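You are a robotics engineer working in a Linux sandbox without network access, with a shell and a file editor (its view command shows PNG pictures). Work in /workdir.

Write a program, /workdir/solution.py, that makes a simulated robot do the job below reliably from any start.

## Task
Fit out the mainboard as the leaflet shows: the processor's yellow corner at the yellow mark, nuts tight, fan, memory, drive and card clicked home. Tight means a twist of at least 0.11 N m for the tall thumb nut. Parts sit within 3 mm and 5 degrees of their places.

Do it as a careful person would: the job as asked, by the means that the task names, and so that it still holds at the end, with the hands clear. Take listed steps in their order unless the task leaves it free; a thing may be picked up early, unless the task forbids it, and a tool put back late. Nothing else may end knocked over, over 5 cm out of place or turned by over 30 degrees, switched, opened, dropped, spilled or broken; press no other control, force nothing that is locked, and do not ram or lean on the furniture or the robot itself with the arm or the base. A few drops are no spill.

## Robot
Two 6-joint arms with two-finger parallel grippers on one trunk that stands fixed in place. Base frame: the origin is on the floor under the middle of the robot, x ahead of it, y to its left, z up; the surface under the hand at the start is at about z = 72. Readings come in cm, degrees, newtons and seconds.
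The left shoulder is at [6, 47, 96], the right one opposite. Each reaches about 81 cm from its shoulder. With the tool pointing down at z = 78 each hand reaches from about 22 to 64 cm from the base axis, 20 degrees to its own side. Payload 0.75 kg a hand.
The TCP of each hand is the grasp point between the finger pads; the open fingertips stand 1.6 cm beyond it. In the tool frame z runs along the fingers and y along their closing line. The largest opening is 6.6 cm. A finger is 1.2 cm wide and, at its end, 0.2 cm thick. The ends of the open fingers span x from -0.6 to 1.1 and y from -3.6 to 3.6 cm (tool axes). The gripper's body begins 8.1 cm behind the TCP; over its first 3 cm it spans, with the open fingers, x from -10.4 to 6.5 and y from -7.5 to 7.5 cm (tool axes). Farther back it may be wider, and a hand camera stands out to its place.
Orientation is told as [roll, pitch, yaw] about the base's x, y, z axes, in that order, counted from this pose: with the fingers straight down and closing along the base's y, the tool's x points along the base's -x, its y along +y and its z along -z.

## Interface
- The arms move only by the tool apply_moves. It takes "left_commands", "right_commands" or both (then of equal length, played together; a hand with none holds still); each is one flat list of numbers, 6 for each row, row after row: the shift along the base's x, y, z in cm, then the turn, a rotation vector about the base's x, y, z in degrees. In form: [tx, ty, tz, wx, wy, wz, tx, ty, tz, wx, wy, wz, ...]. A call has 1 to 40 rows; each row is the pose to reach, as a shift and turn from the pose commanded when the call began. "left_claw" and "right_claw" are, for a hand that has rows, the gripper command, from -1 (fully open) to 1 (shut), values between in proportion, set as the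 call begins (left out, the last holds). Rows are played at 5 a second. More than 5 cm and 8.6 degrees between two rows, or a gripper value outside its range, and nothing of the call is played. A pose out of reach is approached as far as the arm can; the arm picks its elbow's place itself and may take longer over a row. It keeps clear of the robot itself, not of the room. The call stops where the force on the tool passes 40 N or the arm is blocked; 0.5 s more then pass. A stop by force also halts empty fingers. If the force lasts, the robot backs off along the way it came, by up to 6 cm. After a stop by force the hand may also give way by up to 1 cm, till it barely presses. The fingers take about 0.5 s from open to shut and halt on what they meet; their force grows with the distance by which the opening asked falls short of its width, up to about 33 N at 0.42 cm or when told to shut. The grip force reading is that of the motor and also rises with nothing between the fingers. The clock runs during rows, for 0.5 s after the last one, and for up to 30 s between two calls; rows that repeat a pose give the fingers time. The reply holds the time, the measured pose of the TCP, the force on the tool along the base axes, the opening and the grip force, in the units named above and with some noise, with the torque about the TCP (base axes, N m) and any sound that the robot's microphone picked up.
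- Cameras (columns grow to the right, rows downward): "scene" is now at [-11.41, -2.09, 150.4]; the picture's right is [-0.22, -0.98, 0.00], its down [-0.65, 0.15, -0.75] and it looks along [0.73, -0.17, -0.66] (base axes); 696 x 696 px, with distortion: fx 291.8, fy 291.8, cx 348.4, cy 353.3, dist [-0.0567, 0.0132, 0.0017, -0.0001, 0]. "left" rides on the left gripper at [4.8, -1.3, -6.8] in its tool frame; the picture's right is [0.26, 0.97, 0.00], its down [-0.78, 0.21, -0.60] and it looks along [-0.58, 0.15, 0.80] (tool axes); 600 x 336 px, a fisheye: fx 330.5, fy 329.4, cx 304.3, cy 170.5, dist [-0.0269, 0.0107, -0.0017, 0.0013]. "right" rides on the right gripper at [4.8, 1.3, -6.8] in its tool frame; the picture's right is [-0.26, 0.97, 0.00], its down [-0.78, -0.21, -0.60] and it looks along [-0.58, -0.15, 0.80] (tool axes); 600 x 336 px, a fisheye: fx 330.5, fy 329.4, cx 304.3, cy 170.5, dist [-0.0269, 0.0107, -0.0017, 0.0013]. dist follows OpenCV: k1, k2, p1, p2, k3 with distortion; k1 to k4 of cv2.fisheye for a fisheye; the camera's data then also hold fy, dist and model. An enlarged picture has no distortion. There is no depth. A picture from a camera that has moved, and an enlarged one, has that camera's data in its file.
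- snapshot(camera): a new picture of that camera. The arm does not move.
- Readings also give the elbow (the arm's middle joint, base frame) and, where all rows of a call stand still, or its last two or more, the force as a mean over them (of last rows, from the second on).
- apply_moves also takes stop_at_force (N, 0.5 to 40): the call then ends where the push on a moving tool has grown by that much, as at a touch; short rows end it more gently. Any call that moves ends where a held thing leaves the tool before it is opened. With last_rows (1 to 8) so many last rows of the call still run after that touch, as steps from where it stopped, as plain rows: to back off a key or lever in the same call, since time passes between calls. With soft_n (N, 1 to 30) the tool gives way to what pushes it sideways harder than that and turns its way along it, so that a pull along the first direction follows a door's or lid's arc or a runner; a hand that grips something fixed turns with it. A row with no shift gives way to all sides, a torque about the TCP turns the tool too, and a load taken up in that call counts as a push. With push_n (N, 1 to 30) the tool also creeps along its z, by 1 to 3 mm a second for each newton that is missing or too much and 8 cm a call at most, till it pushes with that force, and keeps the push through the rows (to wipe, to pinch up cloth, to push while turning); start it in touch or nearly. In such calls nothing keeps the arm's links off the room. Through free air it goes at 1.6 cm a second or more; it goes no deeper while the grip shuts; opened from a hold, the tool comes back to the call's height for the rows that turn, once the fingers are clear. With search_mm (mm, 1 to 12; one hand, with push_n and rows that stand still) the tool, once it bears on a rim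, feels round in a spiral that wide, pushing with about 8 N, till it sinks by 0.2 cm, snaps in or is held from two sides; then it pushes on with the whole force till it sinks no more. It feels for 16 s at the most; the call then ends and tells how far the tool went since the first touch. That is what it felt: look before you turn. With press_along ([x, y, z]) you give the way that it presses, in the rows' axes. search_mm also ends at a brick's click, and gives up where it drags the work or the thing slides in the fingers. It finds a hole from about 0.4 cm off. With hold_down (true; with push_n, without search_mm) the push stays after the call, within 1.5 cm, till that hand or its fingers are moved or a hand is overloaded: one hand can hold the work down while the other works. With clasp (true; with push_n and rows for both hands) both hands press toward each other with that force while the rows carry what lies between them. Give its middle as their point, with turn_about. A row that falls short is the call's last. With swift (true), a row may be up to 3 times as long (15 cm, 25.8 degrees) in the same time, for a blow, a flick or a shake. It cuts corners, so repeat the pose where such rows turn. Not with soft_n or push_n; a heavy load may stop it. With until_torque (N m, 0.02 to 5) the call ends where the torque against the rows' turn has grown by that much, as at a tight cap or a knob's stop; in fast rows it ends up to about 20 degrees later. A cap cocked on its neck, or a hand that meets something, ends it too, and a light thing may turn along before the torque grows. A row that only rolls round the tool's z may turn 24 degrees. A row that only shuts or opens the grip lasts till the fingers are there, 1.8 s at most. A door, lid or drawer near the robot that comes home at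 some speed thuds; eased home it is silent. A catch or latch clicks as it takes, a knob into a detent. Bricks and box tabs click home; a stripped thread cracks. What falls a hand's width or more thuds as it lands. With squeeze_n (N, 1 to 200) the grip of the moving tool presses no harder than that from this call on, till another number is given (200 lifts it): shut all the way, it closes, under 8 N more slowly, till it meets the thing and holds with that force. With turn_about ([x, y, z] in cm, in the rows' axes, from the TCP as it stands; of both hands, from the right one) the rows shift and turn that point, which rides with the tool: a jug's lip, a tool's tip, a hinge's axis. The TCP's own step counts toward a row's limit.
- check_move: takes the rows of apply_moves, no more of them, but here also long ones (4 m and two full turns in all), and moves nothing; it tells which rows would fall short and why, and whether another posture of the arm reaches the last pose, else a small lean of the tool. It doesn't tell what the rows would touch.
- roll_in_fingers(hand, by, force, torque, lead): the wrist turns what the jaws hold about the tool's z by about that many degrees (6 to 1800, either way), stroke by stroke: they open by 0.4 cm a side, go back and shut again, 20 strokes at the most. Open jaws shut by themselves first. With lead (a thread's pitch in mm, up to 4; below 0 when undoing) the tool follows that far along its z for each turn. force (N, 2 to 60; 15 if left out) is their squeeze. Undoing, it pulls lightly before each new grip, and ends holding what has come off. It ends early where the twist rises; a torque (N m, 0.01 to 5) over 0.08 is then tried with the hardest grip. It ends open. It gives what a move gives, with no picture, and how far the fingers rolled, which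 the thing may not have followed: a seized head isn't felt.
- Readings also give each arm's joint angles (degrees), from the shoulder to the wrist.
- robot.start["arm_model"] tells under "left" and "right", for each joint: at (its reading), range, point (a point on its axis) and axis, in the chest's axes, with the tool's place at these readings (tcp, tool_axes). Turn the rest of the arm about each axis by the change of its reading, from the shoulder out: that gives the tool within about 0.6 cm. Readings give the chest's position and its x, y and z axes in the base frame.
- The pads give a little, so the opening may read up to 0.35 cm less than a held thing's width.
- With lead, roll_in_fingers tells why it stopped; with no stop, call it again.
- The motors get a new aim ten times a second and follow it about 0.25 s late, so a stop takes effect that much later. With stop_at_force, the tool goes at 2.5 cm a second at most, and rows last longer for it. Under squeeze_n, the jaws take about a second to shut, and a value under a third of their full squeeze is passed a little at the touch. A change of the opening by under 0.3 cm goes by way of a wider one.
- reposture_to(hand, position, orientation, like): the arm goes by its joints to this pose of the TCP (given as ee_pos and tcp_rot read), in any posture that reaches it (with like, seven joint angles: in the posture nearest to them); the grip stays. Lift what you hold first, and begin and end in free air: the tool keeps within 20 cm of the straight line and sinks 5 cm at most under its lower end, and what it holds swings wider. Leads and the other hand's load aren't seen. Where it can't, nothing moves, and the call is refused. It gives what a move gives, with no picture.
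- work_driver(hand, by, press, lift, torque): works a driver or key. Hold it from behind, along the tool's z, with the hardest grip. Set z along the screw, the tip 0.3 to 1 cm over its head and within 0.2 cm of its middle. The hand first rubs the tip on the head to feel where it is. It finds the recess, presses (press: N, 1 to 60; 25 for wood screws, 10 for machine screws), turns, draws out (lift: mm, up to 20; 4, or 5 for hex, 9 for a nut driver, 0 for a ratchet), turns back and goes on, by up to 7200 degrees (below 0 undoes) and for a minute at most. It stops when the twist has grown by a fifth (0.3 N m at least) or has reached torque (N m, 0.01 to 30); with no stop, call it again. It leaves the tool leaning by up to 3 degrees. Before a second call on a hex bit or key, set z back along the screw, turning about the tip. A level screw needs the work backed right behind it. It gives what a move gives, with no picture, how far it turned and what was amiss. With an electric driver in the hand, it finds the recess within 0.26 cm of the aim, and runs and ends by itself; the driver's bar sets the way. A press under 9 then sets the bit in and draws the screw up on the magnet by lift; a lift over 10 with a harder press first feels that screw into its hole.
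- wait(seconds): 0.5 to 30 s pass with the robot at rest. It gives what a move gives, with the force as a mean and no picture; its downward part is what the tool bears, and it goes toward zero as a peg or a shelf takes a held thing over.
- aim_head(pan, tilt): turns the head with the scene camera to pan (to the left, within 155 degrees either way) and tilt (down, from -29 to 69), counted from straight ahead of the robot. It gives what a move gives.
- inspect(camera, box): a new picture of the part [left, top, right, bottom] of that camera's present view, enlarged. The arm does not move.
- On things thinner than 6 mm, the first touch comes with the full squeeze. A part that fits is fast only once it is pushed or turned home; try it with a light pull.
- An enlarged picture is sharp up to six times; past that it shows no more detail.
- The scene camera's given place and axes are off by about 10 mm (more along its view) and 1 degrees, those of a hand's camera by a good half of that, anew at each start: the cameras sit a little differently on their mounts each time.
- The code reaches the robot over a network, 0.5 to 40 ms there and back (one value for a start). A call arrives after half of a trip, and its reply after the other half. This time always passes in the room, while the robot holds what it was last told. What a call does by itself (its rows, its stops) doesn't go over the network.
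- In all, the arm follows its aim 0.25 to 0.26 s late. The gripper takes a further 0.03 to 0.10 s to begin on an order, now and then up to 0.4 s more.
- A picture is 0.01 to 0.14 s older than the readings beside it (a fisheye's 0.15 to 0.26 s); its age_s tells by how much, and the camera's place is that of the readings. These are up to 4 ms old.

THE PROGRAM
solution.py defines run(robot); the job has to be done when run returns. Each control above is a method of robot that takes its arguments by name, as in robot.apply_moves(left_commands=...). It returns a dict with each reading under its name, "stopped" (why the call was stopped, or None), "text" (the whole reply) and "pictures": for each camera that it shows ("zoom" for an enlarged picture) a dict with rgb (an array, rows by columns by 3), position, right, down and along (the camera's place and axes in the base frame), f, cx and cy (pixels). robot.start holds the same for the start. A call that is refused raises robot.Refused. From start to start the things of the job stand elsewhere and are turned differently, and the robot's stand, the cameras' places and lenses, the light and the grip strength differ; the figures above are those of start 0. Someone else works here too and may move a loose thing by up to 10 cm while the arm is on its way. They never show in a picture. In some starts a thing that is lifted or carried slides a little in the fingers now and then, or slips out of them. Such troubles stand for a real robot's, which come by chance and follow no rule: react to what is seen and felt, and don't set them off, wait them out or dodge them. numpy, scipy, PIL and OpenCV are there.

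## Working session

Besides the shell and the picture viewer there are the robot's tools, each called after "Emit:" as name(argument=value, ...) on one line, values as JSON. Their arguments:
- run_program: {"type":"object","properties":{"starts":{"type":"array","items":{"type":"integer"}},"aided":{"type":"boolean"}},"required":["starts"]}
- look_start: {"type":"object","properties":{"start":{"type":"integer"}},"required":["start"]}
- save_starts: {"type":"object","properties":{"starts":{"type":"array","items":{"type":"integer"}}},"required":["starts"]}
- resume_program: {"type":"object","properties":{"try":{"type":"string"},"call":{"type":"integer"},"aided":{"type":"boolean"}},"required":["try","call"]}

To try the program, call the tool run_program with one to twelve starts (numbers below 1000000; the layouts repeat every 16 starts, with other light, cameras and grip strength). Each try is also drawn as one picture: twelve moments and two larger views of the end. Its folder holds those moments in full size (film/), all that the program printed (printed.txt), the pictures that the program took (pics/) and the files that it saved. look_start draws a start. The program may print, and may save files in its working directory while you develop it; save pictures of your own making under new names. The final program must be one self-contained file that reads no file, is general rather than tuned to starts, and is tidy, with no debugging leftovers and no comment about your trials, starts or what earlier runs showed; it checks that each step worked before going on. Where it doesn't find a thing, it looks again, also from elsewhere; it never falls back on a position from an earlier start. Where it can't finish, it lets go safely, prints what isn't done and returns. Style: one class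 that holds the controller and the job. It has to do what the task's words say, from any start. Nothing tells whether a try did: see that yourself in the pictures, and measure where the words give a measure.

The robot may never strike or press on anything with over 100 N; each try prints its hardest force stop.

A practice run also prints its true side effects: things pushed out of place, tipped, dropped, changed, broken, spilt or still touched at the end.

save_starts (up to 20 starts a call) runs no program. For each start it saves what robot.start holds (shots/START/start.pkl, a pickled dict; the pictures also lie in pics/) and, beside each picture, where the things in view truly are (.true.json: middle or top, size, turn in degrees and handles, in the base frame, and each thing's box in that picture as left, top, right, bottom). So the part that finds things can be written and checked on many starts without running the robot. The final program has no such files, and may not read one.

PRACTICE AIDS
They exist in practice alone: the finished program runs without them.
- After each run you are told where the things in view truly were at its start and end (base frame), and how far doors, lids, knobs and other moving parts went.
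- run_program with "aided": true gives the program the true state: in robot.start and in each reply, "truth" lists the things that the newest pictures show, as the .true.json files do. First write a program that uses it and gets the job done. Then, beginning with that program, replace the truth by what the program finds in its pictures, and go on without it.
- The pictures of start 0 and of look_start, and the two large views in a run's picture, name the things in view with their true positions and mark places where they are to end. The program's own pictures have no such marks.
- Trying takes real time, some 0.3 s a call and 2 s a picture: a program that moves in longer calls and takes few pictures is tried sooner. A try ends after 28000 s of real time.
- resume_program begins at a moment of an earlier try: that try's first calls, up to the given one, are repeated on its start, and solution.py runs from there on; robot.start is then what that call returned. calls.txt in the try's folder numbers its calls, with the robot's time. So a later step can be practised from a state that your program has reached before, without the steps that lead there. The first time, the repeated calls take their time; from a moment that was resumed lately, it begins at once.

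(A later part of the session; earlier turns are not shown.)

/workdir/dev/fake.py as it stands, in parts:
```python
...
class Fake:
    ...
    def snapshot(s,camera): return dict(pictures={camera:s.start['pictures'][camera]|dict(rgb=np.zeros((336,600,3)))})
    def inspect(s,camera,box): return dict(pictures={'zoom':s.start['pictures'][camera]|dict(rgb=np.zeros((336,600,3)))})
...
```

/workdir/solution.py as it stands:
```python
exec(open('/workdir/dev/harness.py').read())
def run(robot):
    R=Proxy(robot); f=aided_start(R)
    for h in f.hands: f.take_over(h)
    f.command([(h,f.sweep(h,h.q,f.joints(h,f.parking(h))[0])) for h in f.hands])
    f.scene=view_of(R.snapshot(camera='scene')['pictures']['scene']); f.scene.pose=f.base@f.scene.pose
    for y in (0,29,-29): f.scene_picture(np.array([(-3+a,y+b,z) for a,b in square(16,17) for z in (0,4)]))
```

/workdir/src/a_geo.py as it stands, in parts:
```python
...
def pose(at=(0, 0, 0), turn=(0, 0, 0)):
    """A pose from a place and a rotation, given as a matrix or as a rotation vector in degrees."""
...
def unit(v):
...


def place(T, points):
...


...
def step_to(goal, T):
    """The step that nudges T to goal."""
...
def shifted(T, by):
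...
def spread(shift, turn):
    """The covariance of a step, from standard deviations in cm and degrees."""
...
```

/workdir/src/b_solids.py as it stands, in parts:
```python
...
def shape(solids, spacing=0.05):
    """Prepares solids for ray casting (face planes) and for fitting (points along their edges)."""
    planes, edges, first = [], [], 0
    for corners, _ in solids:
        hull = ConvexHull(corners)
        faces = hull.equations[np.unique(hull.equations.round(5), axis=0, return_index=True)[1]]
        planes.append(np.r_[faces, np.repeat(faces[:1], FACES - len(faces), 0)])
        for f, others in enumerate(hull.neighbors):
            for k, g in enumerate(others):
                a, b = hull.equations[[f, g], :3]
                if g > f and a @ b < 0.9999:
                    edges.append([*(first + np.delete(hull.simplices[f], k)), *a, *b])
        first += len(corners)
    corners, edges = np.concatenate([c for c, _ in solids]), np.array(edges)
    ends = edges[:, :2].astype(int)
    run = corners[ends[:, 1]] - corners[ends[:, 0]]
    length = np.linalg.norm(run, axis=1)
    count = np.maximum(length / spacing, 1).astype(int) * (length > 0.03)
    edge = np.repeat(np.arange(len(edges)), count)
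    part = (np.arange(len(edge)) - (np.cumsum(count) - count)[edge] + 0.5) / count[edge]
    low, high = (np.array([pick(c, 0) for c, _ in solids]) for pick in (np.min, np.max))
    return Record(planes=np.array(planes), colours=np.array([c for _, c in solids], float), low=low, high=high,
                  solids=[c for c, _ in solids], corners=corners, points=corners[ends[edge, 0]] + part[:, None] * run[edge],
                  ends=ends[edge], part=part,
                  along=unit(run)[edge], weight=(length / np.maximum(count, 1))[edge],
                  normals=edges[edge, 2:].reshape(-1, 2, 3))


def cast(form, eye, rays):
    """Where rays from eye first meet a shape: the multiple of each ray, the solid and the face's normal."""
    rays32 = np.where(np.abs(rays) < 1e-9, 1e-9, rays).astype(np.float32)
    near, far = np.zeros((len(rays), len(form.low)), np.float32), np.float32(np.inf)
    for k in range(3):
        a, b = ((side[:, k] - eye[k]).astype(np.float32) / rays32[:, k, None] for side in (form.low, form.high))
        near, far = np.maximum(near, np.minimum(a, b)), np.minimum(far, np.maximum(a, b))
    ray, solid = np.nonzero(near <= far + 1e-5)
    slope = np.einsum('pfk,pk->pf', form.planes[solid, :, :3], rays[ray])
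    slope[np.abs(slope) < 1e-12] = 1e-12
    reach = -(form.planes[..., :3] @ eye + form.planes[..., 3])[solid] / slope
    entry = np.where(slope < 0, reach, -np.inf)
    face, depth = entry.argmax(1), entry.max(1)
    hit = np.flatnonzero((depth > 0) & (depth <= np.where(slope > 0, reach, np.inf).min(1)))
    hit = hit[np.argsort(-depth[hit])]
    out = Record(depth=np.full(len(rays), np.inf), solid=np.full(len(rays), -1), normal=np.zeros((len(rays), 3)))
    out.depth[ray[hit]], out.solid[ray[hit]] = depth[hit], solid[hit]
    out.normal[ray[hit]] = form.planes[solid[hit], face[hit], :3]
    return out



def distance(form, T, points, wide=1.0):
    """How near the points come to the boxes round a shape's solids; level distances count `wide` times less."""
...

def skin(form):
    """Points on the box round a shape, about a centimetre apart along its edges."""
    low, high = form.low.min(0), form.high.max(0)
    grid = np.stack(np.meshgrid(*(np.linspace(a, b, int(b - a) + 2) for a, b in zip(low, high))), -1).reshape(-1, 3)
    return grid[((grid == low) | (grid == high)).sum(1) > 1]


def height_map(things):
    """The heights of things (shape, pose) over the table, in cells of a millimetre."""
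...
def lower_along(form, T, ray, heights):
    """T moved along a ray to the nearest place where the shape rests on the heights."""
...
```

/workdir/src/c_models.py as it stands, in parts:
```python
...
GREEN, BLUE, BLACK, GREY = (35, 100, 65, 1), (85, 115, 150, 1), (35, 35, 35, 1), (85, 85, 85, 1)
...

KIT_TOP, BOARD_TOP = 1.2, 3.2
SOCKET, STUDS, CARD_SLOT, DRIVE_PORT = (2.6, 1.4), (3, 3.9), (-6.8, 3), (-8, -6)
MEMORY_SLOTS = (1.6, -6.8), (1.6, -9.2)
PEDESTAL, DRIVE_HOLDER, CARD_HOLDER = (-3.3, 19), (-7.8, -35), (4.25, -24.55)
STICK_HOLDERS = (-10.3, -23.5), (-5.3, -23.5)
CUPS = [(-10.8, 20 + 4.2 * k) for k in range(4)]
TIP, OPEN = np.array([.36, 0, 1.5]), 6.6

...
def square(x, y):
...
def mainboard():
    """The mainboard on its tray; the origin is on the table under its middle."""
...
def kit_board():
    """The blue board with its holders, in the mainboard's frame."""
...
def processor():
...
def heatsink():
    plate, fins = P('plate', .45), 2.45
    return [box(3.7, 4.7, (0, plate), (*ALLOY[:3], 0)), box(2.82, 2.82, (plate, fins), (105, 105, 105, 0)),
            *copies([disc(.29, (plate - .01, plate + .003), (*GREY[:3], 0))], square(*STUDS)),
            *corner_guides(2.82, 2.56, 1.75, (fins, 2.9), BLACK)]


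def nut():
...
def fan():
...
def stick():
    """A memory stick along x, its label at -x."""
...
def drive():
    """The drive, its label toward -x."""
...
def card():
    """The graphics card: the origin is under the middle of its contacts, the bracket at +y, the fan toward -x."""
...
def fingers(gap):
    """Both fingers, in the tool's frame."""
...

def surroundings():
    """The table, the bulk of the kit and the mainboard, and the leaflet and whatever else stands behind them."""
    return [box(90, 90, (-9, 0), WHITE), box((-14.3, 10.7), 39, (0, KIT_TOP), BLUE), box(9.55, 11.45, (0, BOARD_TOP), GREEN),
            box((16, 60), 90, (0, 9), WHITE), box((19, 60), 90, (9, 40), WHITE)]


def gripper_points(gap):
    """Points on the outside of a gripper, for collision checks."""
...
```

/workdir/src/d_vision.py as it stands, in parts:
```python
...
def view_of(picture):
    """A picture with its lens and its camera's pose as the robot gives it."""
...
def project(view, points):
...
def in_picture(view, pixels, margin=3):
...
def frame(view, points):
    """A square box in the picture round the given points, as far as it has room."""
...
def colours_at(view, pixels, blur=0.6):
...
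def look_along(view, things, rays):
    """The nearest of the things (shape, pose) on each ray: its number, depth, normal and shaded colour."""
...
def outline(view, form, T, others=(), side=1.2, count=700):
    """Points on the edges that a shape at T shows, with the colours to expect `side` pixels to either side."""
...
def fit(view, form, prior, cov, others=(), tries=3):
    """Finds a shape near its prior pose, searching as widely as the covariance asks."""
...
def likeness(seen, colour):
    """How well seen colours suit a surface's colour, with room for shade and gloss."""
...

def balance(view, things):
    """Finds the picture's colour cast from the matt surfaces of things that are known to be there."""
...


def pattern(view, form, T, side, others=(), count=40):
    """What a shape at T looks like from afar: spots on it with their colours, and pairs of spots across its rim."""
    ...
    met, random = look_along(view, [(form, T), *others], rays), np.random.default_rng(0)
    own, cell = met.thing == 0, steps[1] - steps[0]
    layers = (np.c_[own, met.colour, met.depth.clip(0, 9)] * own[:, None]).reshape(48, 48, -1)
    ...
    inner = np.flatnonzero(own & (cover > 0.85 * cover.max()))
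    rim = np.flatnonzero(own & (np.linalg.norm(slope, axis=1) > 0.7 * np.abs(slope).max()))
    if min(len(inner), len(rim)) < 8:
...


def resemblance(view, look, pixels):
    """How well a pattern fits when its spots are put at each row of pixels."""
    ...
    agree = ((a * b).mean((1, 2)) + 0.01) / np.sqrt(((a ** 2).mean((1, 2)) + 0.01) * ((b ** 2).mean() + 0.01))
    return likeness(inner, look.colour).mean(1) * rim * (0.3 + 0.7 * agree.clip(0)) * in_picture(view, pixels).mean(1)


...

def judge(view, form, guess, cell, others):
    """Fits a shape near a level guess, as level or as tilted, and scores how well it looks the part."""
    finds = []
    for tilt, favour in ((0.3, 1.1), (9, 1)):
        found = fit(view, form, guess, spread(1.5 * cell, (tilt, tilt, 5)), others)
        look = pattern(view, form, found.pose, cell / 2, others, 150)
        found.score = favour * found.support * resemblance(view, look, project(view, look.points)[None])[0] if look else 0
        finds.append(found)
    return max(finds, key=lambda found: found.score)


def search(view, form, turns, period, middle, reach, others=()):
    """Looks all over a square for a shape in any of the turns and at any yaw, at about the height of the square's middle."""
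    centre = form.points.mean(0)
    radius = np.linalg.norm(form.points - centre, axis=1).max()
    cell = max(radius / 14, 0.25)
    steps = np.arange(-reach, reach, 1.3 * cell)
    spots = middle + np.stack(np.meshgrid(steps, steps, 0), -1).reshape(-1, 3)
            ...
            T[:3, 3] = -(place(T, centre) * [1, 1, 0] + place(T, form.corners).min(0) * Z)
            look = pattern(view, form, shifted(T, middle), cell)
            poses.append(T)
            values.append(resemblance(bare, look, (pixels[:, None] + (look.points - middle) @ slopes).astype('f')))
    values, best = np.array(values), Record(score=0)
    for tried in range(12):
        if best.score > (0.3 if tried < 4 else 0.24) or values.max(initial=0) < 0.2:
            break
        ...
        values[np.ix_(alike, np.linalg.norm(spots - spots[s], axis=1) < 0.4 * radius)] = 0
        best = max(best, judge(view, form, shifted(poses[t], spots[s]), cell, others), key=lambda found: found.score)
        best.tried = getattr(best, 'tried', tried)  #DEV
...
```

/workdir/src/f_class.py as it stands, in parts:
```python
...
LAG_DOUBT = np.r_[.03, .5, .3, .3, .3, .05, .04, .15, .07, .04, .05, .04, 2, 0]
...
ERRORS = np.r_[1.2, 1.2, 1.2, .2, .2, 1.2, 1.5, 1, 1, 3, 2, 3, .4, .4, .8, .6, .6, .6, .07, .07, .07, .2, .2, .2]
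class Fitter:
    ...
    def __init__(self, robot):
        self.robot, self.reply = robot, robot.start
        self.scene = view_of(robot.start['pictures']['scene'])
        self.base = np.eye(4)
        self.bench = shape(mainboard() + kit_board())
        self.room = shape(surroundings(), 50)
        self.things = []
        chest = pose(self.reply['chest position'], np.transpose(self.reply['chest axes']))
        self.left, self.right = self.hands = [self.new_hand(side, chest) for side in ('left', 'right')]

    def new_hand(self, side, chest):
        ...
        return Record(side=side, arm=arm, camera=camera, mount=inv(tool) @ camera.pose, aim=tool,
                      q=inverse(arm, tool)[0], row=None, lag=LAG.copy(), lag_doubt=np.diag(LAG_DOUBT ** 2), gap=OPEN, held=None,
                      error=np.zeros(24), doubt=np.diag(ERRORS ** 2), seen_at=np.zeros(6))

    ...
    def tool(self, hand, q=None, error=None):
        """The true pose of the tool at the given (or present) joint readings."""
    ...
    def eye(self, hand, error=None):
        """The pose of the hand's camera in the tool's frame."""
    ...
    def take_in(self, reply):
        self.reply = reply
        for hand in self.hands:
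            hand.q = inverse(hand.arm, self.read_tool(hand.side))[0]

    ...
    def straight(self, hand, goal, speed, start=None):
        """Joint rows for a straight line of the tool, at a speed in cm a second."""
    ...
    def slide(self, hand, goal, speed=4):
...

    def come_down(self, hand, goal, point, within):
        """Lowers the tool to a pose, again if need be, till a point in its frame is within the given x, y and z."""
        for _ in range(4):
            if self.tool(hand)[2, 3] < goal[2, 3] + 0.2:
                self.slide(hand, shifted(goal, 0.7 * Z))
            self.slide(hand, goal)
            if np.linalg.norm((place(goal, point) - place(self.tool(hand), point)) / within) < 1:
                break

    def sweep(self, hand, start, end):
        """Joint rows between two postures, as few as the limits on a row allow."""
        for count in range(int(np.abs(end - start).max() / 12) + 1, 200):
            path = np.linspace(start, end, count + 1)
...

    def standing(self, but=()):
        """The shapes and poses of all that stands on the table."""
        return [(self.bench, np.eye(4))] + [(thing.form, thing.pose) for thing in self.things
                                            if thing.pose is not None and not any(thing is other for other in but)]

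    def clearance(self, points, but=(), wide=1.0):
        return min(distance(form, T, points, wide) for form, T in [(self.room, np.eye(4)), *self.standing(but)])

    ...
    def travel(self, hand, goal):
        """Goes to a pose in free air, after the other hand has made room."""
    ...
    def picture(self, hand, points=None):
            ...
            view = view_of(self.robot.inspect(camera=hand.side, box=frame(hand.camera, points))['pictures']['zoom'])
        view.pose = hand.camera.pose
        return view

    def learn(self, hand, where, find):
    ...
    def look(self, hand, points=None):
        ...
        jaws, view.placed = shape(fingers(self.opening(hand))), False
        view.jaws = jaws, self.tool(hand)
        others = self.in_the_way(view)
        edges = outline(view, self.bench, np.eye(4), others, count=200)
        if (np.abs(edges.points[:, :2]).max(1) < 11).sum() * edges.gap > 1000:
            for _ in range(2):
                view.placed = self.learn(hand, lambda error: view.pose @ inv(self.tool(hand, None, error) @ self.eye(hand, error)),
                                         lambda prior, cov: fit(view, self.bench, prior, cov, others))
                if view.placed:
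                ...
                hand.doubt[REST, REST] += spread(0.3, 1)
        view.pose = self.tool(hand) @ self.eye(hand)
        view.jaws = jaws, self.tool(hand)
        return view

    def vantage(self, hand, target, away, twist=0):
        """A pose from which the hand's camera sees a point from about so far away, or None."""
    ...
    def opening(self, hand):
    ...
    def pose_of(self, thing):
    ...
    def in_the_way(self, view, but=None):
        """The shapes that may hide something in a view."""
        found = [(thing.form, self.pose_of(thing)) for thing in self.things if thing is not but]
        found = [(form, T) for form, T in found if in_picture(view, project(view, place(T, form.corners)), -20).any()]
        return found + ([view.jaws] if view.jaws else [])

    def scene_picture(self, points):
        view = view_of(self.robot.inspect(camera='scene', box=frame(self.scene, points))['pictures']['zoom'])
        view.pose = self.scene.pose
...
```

View /workdir/view/m.png

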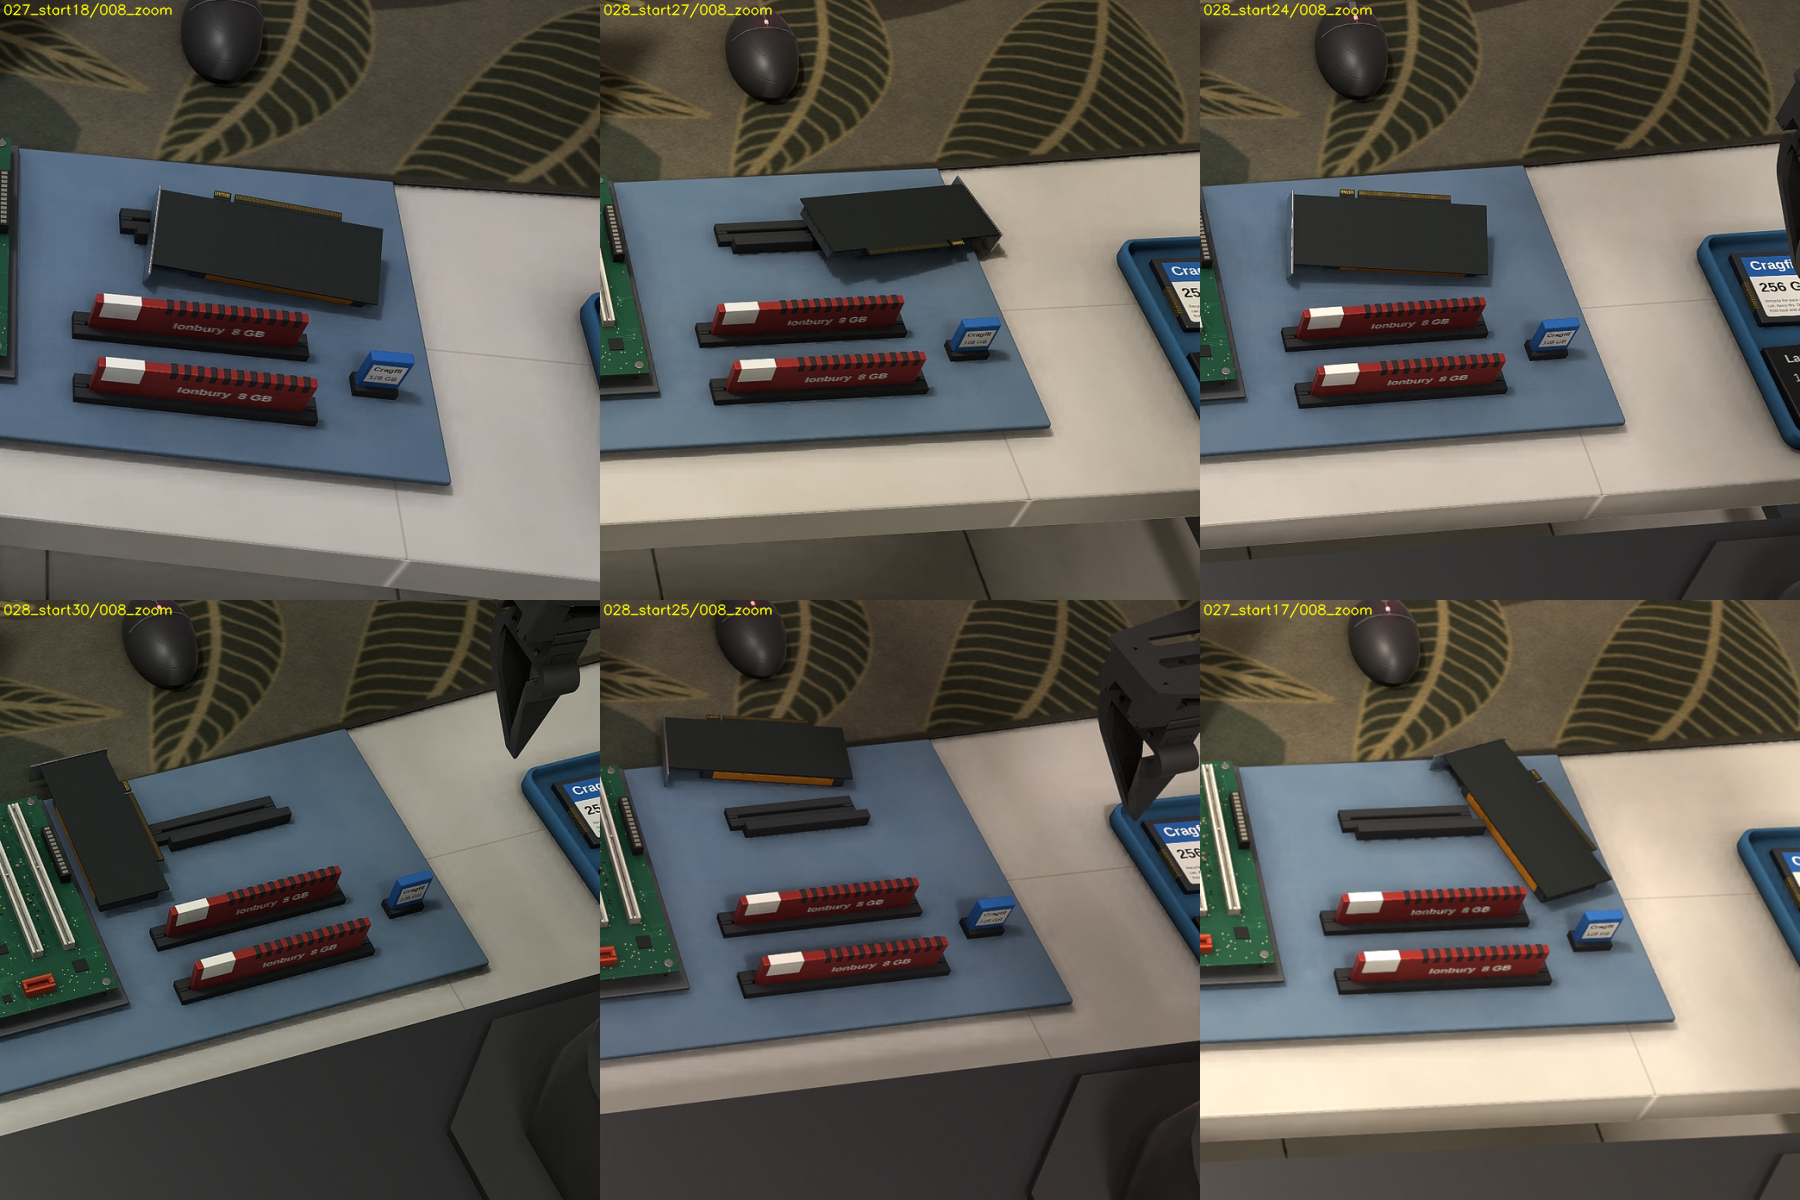

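```bash
cd /workdir; cat runs/022_start3/solution.py; grep -v "follow\|took over" runs/022_start3/log.txt | tail -42 | cut -c1-220; cat runs/023_start3/solution.py;  grep -v "follow\|took over" runs/023_start3/log.txt | tail -20 | cut -c1-220
```

```text
exec(open('/workdir/dev/harness.py').read())
def run(robot):
    R=Proxy(robot); f=restore(R,'020',104); h=f.left; t=f.things[2]
    def tr():
        x=[x for x in R.snapshot(camera='left')['truth'] if x['name'] in ('tall thumb nut','test mainboard')]
        return [(a['centre'],a['yaw']) for a in (x[0],x[-1])]
    try:
        p=t.pose[:3,3]
        def back(a):
            h.gap=2.5; f.swivel(h,p,a,22,3); f.say('back',h.q,place(f.tool(h),TIP)-p)
            if abs((place(f.tool(h),TIP)-p)[2]-2.85)>.25: f.come_down(h,shifted(f.tool(h),p+2.85*Z-place(f.tool(h),TIP)),TIP,(.25,.25,.15))
        def rep(): f.say('turn',h.q,place(f.tool(h),TIP)-p,f.reply['left_wrist_torque'],f.reply['left_finger_gap'],f.reply['left_grip_force']); f.say(tr()); checkpoint(f)
        for k in range(12):
            h.gap=0; st=f.swivel(h,p,-150,22,5,until_torque=0.15,squeeze_n=12); rep()
            if st: break
            back(150)
        for tq in (.12,.2,.3,.5):
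            back(30); h.gap=0; st=f.swivel(h,p,-30,2.5,4,until_torque=tq,squeeze_n=200); f.say(tq); rep()
    except Exception: traceback.print_exc()
[124 268s] checkpoint 
[125 273s] back [ 55.05  34.7   90.04  -5.02  30.52 150.3 ] [-0.04  0.09  3.43]
[127 281s] turn [  55.     35.57   89.45   -2.73   30.26 -150.01] [ 0.02 -0.1   2.95] [-0.21, -0.17, 0.03] 1.59 9.5
[128 281s] [([39.4, 2.5, 78.5], 26.0), ([40.0, -2.8, 75.6], -89.0)]
[128 281s] checkpoint 
[129 285s] back [ 55.11  35.56  89.5   -5.07  30.77 150.27] [-0.07  0.05  2.87]
[130 291s] turn [  55.15   35.38   89.61   -3.45   30.17 -150.06] [ 0.01 -0.09  3.06] [-0.21, -0.19, -0.06] 1.57 10.5
[131 291s] [([39.4, 2.5, 78.4], 88.0), ([40.0, -2.7, 75.6], -89.0)]
[131 291s] checkpoint 
[132 295s] back [ 55.14  35.31  89.68  -5.39  30.75 149.88] [-0.06  0.1   3.01]
[133 301s] turn [  55.07   35.     89.5    -3.64   30.72 -149.32] [ 0.1  -0.01  3.41] [-0.26, -0.09, 0.07] 1.37 10.9
[134 301s] [([39.4, 2.5, 78.4], -162.0), ([40.0, -2.8, 75.6], -89.0)]
[134 301s] checkpoint 
[135 305s] back [ 55.08  35.06  89.62  -5.29  31.46 150.21] [-0.1   0.24  3.18]
[137 313s] turn [  55.94   35.76   89.37   -3.     32.46 -149.77] [-1.1   0.08  2.5 ] [0.41, 0.24, -0.06] 0.01 18.1
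[138 313s] [([39.5, 2.5, 78.4], 127.0), ([40.0, -2.8, 75.6], -89.0)]
[138 313s] checkpoint 
[139 318s] back [ 55.36  35.75  88.95  -9.22  30.92 149.76] [0.59 0.14 3.03]
[140 321s] apply_moves ['stopped in row 15 (left hand): the held thing left the tool; the commanded pose is now the measured one']
[141 322s] turn [ 55.25  35.23  88.63  -4.42  29.11 -27.19] [ 0.29 -0.45  3.69] [-0.05, -0.13, -0.05] 0.04 0.2
[142 322s] [([39.5, 2.5, 78.4], 124.0), ([40.0, -2.8, 75.6], -89.0)]
[142 322s] checkpoint 
[143 324s] back [55.12 35.05 88.61 -6.29 30.84 30.04] [0.19 0.08 3.65]
[145 334s] 0.12
[145 334s] turn [ 55.05  35.78  88.95  -4.21  29.53 -29.41] [0.16 0.06 2.91] [-0.08, 0.22, 0.16] 1.54 23.3
[146 334s] [([39.5, 2.5, 78.4], 117.0), ([40.0, -2.8, 75.6], -89.0)]
[146 334s] checkpoint 
[147 336s] back [55.32 35.82 88.84 -5.12 29.79 29.77] [-0.2  -0.17  2.9 ]
[148 346s] 0.2
[148 346s] turn [ 55.1   35.7   88.93  -4.61  29.75 -29.08] [0.17 0.11 2.97] [-0.15, 0.15, 0.1] 1.51 23.2
[149 346s] [([39.5, 2.5, 78.4], 113.0), ([40.0, -2.8, 75.6], -89.0)]
[149 346s] checkpoint 
[150 348s] back [55.27 35.73 88.91 -6.06 29.88 30.42] [-0.02 -0.    2.95]
[151 358s] 0.3
[151 358s] turn [ 55.06  35.65  88.94  -4.21  29.75 -29.52] [0.14 0.09 3.01] [-0.36, -0.11, 0.06] 1.53 23.0
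[152 358s] [([39.5, 2.5, 78.4], 111.0), ([40.0, -2.8, 75.6], -89.0)]
[152 358s] checkpoint 
[153 360s] back [55.25 35.64 88.93 -5.05 29.7  29.91] [-0.15 -0.16  3.03]
[154 366s] 0.5
[154 366s] turn [ 55.1   35.6   88.87  -4.04  29.54 -30.42] [ 0.16 -0.07  3.13] [-0.15, -0.17, -0.07] 1.48 23.0
[155 366s] [([39.5, 2.5, 78.4], 109.0), ([40.0, -2.8, 75.6], -89.0)]
[155 366s] checkpoint 
exec(open('/workdir/dev/harness.py').read())
def run(robot):
    R=Proxy(robot); f=restore(R,'022',155); h=f.left; t=f.things[2]
    def tr():
        x=[x for x in R.snapshot(camera='left')['truth'] if x['name'] in ('tall thumb nut','test mainboard')]
        return [(a['centre'],a['yaw']) for a in (x[0],x[-1])]
    def tz(): return round(float(np.dot(f.reply['left_wrist_torque'],f.read_tool('left')[:3,2])),3)
    def steps(name,n=7,d=5):
        out=[]
        for k in range(n):
            f.command([(h,[h.row-[0,0,0,0,0,d]])]); out.append(tz())
        f.say(name,out,f.reply['left_finger_gap'],f.reply['left_grip_force'],place(f.tool(h),TIP)-p,tr())
    try:
        p=t.pose[:3,3]
        h.gap=2.5; f.swivel(h,p,20,22,1); steps('open')
        f.swivel(h,p,20,22,1); f.set_gap(h,0); steps('shut')
        h.gap=2.5; f.swivel(h,p,20,22,1); f.set_gap(h,1.1); steps('1.1')
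        h.gap=2.7; f.swivel(h,p,20,22,1); f.come_down(h,shifted(f.tool(h),p+1.9*Z-place(f.tool(h),TIP)),TIP,(.25,.25,.15)); f.set_gap(h,0); steps('deep')
        h.gap=2.9; f.swivel(h,p,0,22,1); f.slide(h,shifted(f.tool(h),3*Z)); f.command([(h,[np.r_[h.row[:5],v] for v in np.arange(20,161,20)])])
        for step in (40,-64):
            t0=f.reply['time_s']; a=h.row[5]
            try: f.command([(h,[np.r_[h.row[:5],a-step*k] for k in range(1,320//abs(step)+1)])],swift=True); f.say(step,f.reply['time_s']-t0,h.q)
            except R.Refused as e: f.say(e); break
    except Exception: traceback.print_exc()
[164 373s] open [0.034, 0.023, 0.073, 0.037, -0.065, 0.071, -0.113] 2.51 0.2 [0.03 0.14 3.08] [([39.5, 2.5, 78.4], 109.0), ([40.0, -2.8, 75.6], -89.0)]
[174 381s] shut [-0.136, 0.056, -0.082, -0.049, -0.23, -0.137, -0.044] 1.49 23.0 [0.11 0.07 3.08] [([39.5, 2.5, 78.4], 108.0), ([40.0, -2.8, 75.6], -89.0)]
[184 388s] 1.1 [-0.17, -0.024, -0.014, -0.017, -0.021, -0.042, -0.137] 1.48 14.0 [0.1  0.14 3.1 ] [([39.5, 2.5, 78.4], 108.0), ([40.0, -2.8, 75.6], -89.0)]
[195 397s] deep [-0.03, 0.02, -0.129, -0.201, -0.136, -0.233, -0.396] 1.57 22.7 [0.15 0.15 1.97] [([39.5, 2.5, 78.4], 107.0), ([40.0, -2.8, 75.6], -89.0)]
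[198 402s] row 1 steps farther than a row can; nothing moved
```

```bash
cd /workdir; python3 - <<'E'
s=open('src/c_models.py').read()
s=s.replace("KIT_TOP, BOARD_TOP = 1.2, 3.2","TABLE, KIT_TOP, BOARD_TOP = 72, 1.2, 3.2")
s=s.replace("TIP, OPEN =","HOLDERS = np.array([*CUPS, *STICK_HOLDERS, DRIVE_HOLDER, CARD_HOLDER])\nREGIONS = [np.array([-3, y, KIT_TOP]) for y in (0, 29, -29)]\nTIP, OPEN =")
s=s.replace("plate, fins = P('plate', .45), 2.45","plate, fins = .45, 2.42")
s=s.replace('''def surroundings():''','''def gripper(gap):
    """The fingers, and the body behind them with its camera and its motor."""
    return fingers(gap) + [box(3.3, 7.5, (-12, -8.1), BLACK), box((3.3, 6.6), 2.7, (-9.5, -6.3), BLACK),
                           box((-10.6, -3.3), 2.5, (-15, -8.3), BLACK), box(4, 4, (-23, -12), BLACK)]


def surroundings():''')
open('src/c_models.py','w').write(s)

s=open('src/b_solids.py').read()
s=s.replace('''


def skin(form):''','''


def apart(form, T, points):
    """The least by which the points lie outside a shape's solids."""
    return (form.planes[..., :3] @ place(inv(T), points).T + form.planes[..., 3:]).max(1).min()


def skin(form):''').replace("    return out\n\n\n\ndef distance","    return out\n\n\ndef distance")
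open('src/b_solids.py','w').write(s)

s=open('src/d_vision.py').read()
s=s.replace('''def judge(view, form, guess, cell, others):
    """Fits a shape near a level guess, as level or as tilted, and scores how well it looks the part."""
    finds = []
    for tilt, favour in ((0.3, 1.1), (9, 1)):
        found = fit(view, form, guess, spread(1.5 * cell, (tilt, tilt, 5)), others)
        look = pattern(view, form, found.pose, cell / 2, others, 150)
        found.score = favour * found.support * resemblance(view, look, project(view, look.points)[None])[0] if look else 0
        finds.append(found)
    return max(finds, key=lambda found: found.score)
''','''def judge(view, form, guess, narrow, wide, others):
    """Fits a shape near a guess, within the narrow covariance unless the wide one does much better, and scores its looks."""
    finds = [fit(view, form, guess, cov, others) for cov in (narrow, wide)]
    for found in finds:
        look = pattern(view, form, found.pose, form.grain / 2, others, 150)
        found.score = found.support * resemblance(view, look, project(view, look.points)[None])[0] if look else 0
    finds[0].rival = finds[1].rival = [(round(f.support, 2), round(float(f.score), 2)) for f in finds]  #DEV
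    return finds[int(finds[1].score * finds[1].support > 1.2 * finds[0].score * finds[0].support)]
''')
s=s.replace('''    centre = form.points.mean(0)
    radius = np.linalg.norm(form.points - centre, axis=1).max()
    cell = max(radius / 14, 0.25)
''','''    centre, radius, cell = form.centre, form.radius, form.grain
''')
s=s.replace("        best = max(best, judge(view, form, shifted(poses[t], spots[s]), cell, others), key=lambda found: found.score)",
"        level, tilted = (spread(1.5 * cell, (tilt, tilt, 5)) for tilt in (0.3, 9))\n        best = max(best, judge(view, form, shifted(poses[t], spots[s]), level, tilted, others), key=lambda found: found.score)")
s=s.replace("best.score > (0.3 if tried < 4 else 0.24)","best.score > (0.28 if tried < 4 else 0.22)")
s=s.replace("            look = pattern(view, form, shifted(T, middle), cell)\n            poses.append(T)\n            values.append(","            look = pattern(view, form, shifted(T, middle), cell)\n            if look:\n                poses.append(T)\n                values.append(")
s=s.replace("    return likeness(inner, look.colour).mean(1) * rim * (0.3 + 0.7 * agree.clip(0)) * in_picture(view, pixels).mean(1)","    return likeness(inner, look.colour).mean(1) * rim * (0.3 + 0.7 * agree.clip(0)) * in_picture(view, pixels).mean(1)")
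s=s.replace("    own, cell = met.thing == 0, steps[1] - steps[0]","    own, cell = (met.thing == 0) & in_picture(view, project(view, eye + rays)), steps[1] - steps[0]\n    hidden = ((met.thing > 0) | ~in_picture(view, project(view, eye + rays), 9)).reshape(48, 48)")
s=s.replace("rim = np.flatnonzero(own & (np.linalg.norm(slope, axis=1) > 0.7 * np.abs(slope).max()))","rim = np.flatnonzero(own & (np.linalg.norm(slope, axis=1) > 0.7 * np.abs(slope).max()))")
s=s.replace("\n    hidden = ((met.thing > 0) | ~in_picture(view, project(view, eye + rays), 9)).reshape(48, 48)","")
open('src/d_vision.py','w').write(s)

s=open('src/b_solids.py').read()
s=s.replace('''    return Record(planes=np.array(planes), colours=np.array([c for _, c in solids], float), low=low, high=high,
                  solids=[c for c, _ in solids], corners=corners, points=corners[ends[edge, 0]] + part[:, None] * run[edge],
                  ends=ends[edge], part=part,
                  along''','''    centre = (low.min(0) + high.max(0)) / 2
    radius = np.linalg.norm(corners - centre, axis=1).max()
    return Record(planes=np.array(planes), colours=np.array([c for _, c in solids], float), low=low, high=high,
                  centre=centre, radius=radius, grain=max(radius / 14, 0.25),
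                  solids=[c for c, _ in solids], corners=corners, points=corners[ends[edge, 0]] + part[:, None] * run[edge],
                  ends=ends[edge], part=part,  #DEV
                  along''')
open('src/b_solids.py','w').write(s)
E
cat > src/e_parts.py <<'E'


# ---------------------------------------------------------------- how the parts are held, and where they go


def pinches(tip, closing, width, most, approach=-Z, cost=0.0, aside=()):
    """Tool poses in a part's frame, pitched about the closing line, with the fingertips' lowest corner at tip or aside of it."""
    found = []
    for y in (closing, -closing):
        for pitch in np.arange(-most, most + 1, 5):
            z = place(pose(turn=y * pitch), approach)
            turn = np.c_[np.cross(y, z), y, z]
            at = np.array(tip) - approach * 0.5 * abs(np.sin(pitch * DEG)) - turn @ TIP
            for shift in (0, *aside, *np.negative(aside)):
                found.append(Record(pose=pose(at + shift * np.cross(y, approach), turn), width=width, pitch=pitch, shift=shift,
                                    cost=cost + (pitch / 20) ** 2 + (shift / 1.5) ** 2))
    return found


def part(name, solids, turns, home, places, entry, weight, grasps, lying=(), clicks=False, skew=0):
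    """A kind of part. It looks the same after each of `turns` turns, and meets its place `entry` above the seat.

    It may also rest in the `lying` turns, and may be taken askew by `skew` degrees, as the fingers set it straight."""
    form = shape(solids)
    grasps = [g for g in grasps if apart(form, np.eye(4), place(g.pose, gripper_points(min(OPEN, g.width + 1)))) > 0.1]
    tilted = [(pose(turn=15 * axis) @ pose(turn=turn))[:3, :3] for turn in (0 * Z, *lying) for axis in (X, -X, Y, -Y)]
    return Record(name=name, form=form, skin=skin(form), grasps=grasps, places=[pose(at) for at in places], clicks=clicks,
                  turns=np.array([pose(turn=360 * k / turns * Z) for k in range(turns)]), home=np.array([*home, KIT_TOP]),
                  rests=[([0 * Z], 360 / turns), (lying, 360), (tilted, 360)], entry=entry, weight=weight, skew=skew)


def parts():
    """The kinds of parts, in the leaflet's order."""
    seat, slots = np.array([*SOCKET, BOARD_TOP + .4]), BOARD_TOP + .2
    cooler = seat + .45 * Z

    def both(tip, width, most, **more):
        return pinches(tip, X, width, most, **more) + pinches(tip, Y, width, most, **more)

    return [
        part('processor', processor(), 1, PEDESTAL, [seat], .3, .3, both((0, 0, .02), 3.75, 35), skew=20),
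        part('heatsink', heatsink(), 2, PEDESTAL, [cooler], 1.35, 2, both((0, 0, 1), 5.64, 45, aside=[1.4]), skew=15),
        part('nut', nut(), 24, PEDESTAL, [cooler + (x, y, .88) for x, y in square(*STUDS)], .5, .3,
             pinches((0, 0, 2.75), Y, 1.6, 55), [82 * Y]),
        part('fan', fan(), 4, PEDESTAL, [cooler + 2.4 * Z], .5, .3, pinches((0, 0, .3), Y, 5, 40), clicks=True, skew=25),
        part('stick', stick(), 1, STICK_HOLDERS[0], [(*at, slots) for at in MEMORY_SLOTS], .6, .3,
             pinches((0, 0, 2.2), Y, .7, 30, aside=[1.6])
             + [g for k in (1, -1) for g in pinches((0, .25 * k, 1.8), Z, 3.6, 35, k * Y, aside=[1.6, 3.2])],
             [90 * X, -90 * X], True),
        part('drive', drive(), 1, DRIVE_HOLDER, [(*DRIVE_PORT, slots)], .6, .1,
             pinches((0, 0, 2.2), X, .8, 30) + pinches((0, 0, 2.2), Y, 2.6, 55, cost=.5), [90 * Y], True),
        part('card', card(), 1, CARD_HOLDER, [(*CARD_SLOT, slots)], .6, 1.5,
             pinches((-.67, 0, 4.4), X, 1.5, 30, aside=[1.6, 3]) + pinches((-.55, 0, 3.1), Z, 6.2, 35, -X, aside=[1.6, 3])
             + pinches((-.3, 0, 3.6), Z, 4.66, 35, X, aside=[1.6, 3]), [-90 * Y, 90 * Y], True)]
E
python3 - <<'E'
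s=open('/workdir/src/f_class.py').read()
s=s.replace('''        self.scene = view_of(robot.start['pictures']['scene'])
        self.base = np.eye(4)
        self.bench = shape(mainboard() + kit_board())
        self.room = shape(surroundings(), 50)
        self.things = []
''','''        self.scene, self.base, self.snaps = None, np.eye(4), 0
        self.board, self.kit, self.room = shape(mainboard()), shape(kit_board()), shape(surroundings(), 50)
        self.bench = [(self.board, np.eye(4)), (self.kit, np.eye(4))]
        self.kinds = parts()
        self.things = [Record(kind=kind, form=kind.form, pose=None, near=kind.home, grip=None, done=False)
                       for kind in self.kinds for _ in kind.places]
''')
s=s.replace('''lag_doubt=np.diag(LAG_DOUBT ** 2), gap=OPEN, held=None,
                      error''','''lag_doubt=np.diag(LAG_DOUBT ** 2),
                      gap=OPEN, grasp=None, held=None, error''').replace("doubt=np.diag(ERRORS ** 2), seen_at","doubt=np.diag(ERRORS ** 2), seen_at")
s=s.replace('''        self.reply = reply
        for hand''','''        self.reply, self.snaps = reply, self.snaps + ('snap' in reply['text'].partition('heard:')[2])
        for hand''')
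s=s.replace('''    def come_down(self, hand, goal, point, within):
        """Lowers the tool to a pose, again if need be, till a point in its frame is within the given x, y and z."""
        for _ in range(4):
            if self.tool(hand)[2, 3] < goal[2, 3] + 0.2:
                self.slide(hand, shifted(goal, 0.7 * Z))
            self.slide(hand, goal)
            if np.linalg.norm((place(goal, point) - place(self.tool(hand), point)) / within) < 1:
                break
''','''    def come_down(self, hand, goal, point, within):
        """Lowers the tool to a pose, again if need be, till a point of it is within bounds along the axes of approach."""
        axes = approach(goal)
        for _ in range(4):
            if (self.tool(hand) - goal)[:3, 3] @ axes[:, 2] < 0.2:
                self.slide(hand, shifted(goal, 0.7 * axes[:, 2]))
            self.slide(hand, goal)
            miss = np.linalg.norm((place(goal, point) - place(self.tool(hand), point)) @ axes / within)
            if miss < 1:
                break
        return miss
''')
s=s.replace('''        return [(self.bench, np.eye(4))] + [(thing.form, thing.pose) for thing in self.things
                                            if thing.pose is not None and not any(thing is other for other in but)]
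''','''        return self.bench + [(thing.form, thing.pose) for thing in self.things if thing.pose is not None and thing is not but]
''').replace("def standing(self, but=())","def standing(self, but=None)").replace("def clearance(self, points, but=(), wide=1.0)","def clearance(self, points, but=None, wide=1.0)")
s=s.replace('''        view.pose = hand.camera.pose
        return view
''','''        view.pose, view.gain = hand.camera.pose, hand.camera.gain
        return view
''')
s=s.replace('''        others = self.in_the_way(view)
        edges = outline(view, self.bench, np.eye(4), others, count=200)
        if (np.abs(edges.points[:, :2]).max(1) < 11).sum() * edges.gap > 1000:
''','''        others = self.in_the_way(view)
        edges = outline(view, self.board, np.eye(4), others, count=200)
        if (np.abs(edges.points[:, :2]).max(1) < 11).sum() * edges.gap > 1000:
''').replace("fit(view, self.bench, prior, cov, others))","fit(view, self.board, prior, cov, others))")
s=s.replace('''        view.jaws = jaws, self.tool(hand)
        return view
''','''        view.jaws = jaws, self.tool(hand)
        balance(view, self.bench, self.in_the_way(view))
        hand.camera.gain = view.gain
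        return view
''')
s=s.replace('''        found = [(thing.form, self.pose_of(thing)) for thing in self.things if thing is not but]
        found = [(form, T) for form, T in found if in_picture(view, project(view, place(T, form.corners)), -20).any()]
''','''        found = [(thing.form, self.pose_of(thing)) for thing in self.things if thing is not but]
        found += [(shape(gripper(self.opening(hand)), 9), self.tool(hand)) for hand in self.hands
                  if hand.held and view.pose is not hand.camera.pose]
        found = [(form, T) for form, T in found
                 if T is not None and in_picture(view, project(view, place(T, form.corners)), -20).any()]
''')
s=s.replace("        view.pose = self.tool(hand) @ self.eye(hand)\n        view.jaws","        view.pose = hand.camera.pose = self.tool(hand) @ self.eye(hand)\n        view.jaws")
s=s[:s.index("    def scene_picture")]
s+='''    # ------------------------------------------------------------ finding the mainboard and the parts

    def scene_view(self, middle):
        """An enlarged picture from the head of the region round a point."""
        box = frame(self.scene, middle + [(x, y, z) for x, y in square(16, 17) for z in (-1, 3)])
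        view = view_of(self.robot.inspect(camera='scene', box=box)['pictures']['zoom'])
        view.pose, view.gain, view.middle = self.scene.pose, self.scene.gain, middle
        return view

    def find_board(self):
        """Sets up the mainboard's frame from the head's pictures, and gives the pictures."""
        for pan in (None, 0, -25, 25):
            if pan is not None:
                self.take_in(self.robot.aim_head(pan=pan, tilt=50))
            self.scene = view_of(self.robot.snapshot(camera='scene')['pictures']['scene'])
            found = search(self.scene, self.board, [0 * Z], 360, np.array([45, 0, TABLE + KIT_TOP]), 40)
            self.say('board', found.score)  #DEV
            if found.score > 0.15:
                break
        else:
            raise RuntimeError("the mainboard isn't in sight")
        given, bench, cov, views = self.scene.pose, shape(mainboard() + kit_board()), spread(1, 1.5), []
        for middle in REGIONS:
            self.scene.pose = inv(found.pose) @ self.scene.pose
            views.append(self.scene_view(middle))
            found = fit(views[-1], bench, np.eye(4), cov)
            cov = found.cov
        self.scene.pose = inv(found.pose) @ self.scene.pose
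        level = pose(turn=step_to(given, self.scene.pose)[5] * Z)
        ray = -place(level, self.scene.pose[:3, 3])
        self.base = inv(shifted(level, given[:3, 3] + ray * (TABLE - given[2, 3]) / ray[2]))
        for view in views:
            view.pose = self.scene.pose
        return views

    def lookouts(self, near, views):
        """Ever more pictures in which a thing may be: the given ones, one round where it was, and some from the hands."""
        yield from sorted(views, key=lambda view: np.linalg.norm(view.middle - near))
        yield self.scene_view(near)
        for middle in (near, *(region - 6 * X for region in REGIONS)):
            hand = min(self.hands, key=lambda hand: np.linalg.norm(place(self.base, hand.arm.shoulder) - middle))
            hand.gap, outlook = OPEN, self.vantage(hand, middle, 32)
            if outlook is not None:
                self.travel(hand, outlook)
                yield Record(**vars(self.look(hand)), middle=middle)

    def come_to_rest(self, thing, T, view):
        """Settles how far from the camera a thing is: it stands in a holder or rests on what is under it."""
        ray = place(T, thing.form.centre) - view.pose[:3, 3]
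        low = shifted(T, ray * (KIT_TOP - T[2, 3]) / ray[2])
        if T[2, 2] > 0.99 and np.linalg.norm(HOLDERS - low[:2, 3], axis=1).min() < 0.6:
            return pose(low[:3, 3], step_to(T, np.eye(4))[5] * Z)
        return lower_along(thing.form, T, ray, height_map(self.standing(thing)))

    def find(self, thing, views):
        """Looks for a thing in one picture after another."""
        for view in self.lookouts(thing.near, views):
            for turns, period in thing.kind.rests:
                found = search(view, thing.form, turns, period, view.middle, 20, self.in_the_way(view, thing))
                self.say('search', thing.kind.name, view.middle, len(turns), round(float(found.score), 2))  #DEV
                if found.score > 0.2:
                    thing.pose = self.come_to_rest(thing, found.pose, view)
                    self.say('found', thing.pose[:3, 3], step_to(thing.pose, np.eye(4))[3:])  #DEV
                    return
        raise RuntimeError(f"a {thing.kind.name} isn't in sight")

    def survey(self, views):
        """Finds the parts that have yet to be fitted, and checks those that were found before."""
        for view in views:
            balance(view, self.bench, self.in_the_way(view))
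        self.scene.gain = views[0].gain
        loose = [thing for thing in self.things if not thing.done]
        for thing in loose:
            if thing.pose is not None:
                thing.near = np.r_[thing.pose[:2, 3], KIT_TOP]
                view = min(views, key=lambda view: np.linalg.norm(view.middle - thing.near))
                found = judge(view, thing.form, thing.pose, spread(0.4, 1), spread(0.6, 8), self.in_the_way(view, thing))
                thing.pose = self.come_to_rest(thing, found.pose, view) if found.score > 0.2 else None
        for thing in loose:
            if thing.pose is None:
                self.find(thing, views)
'''
open('/workdir/src/f_class.py','w').write(s)

s=open('/workdir/src/d_vision.py').read()
a=s.index('def balance'); b=s.index('def pattern')
s=s[:a]+'''def balance(view, things, others):
    """Finds the picture's colour cast from the matt surfaces of things that are known to be in it."""
    rays = np.stack(np.meshgrid(*[np.linspace(-1, 1, 30)] * 2, 1), -1).reshape(-1, 3) * [*(view.centre / view.f), 1]
    rays = rays @ view.pose[:3, :3].T
    met, pixels = look_along(view, [*things, *others], rays), project(view, view.pose[:3, 3] + rays)
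    matt = (met.thing >= 0) & (met.thing < len(things)) & (met.colour[:, 3] > 0) & in_picture(view, pixels)
    if matt.sum() > 80:
        view.gain = np.median(colours_at(view, pixels[matt]) / met.colour[matt, :3], 0)


'''+s[b:]
open('/workdir/src/d_vision.py','w').write(s)
s=open('/workdir/src/e_arm.py').read().rstrip()+'''


def approach(tool):
    """The axes by which a tool comes to a thing: across its closing line, along that line, and up at right angles to it."""
    up = unit(Z - tool[:3, 1] * tool[2, 1])
    return np.c_[np.cross(tool[:3, 1], up), tool[:3, 1], up]
'''
open('/workdir/src/e_arm.py','w').write(s)
E
```

```text
(no output)
```

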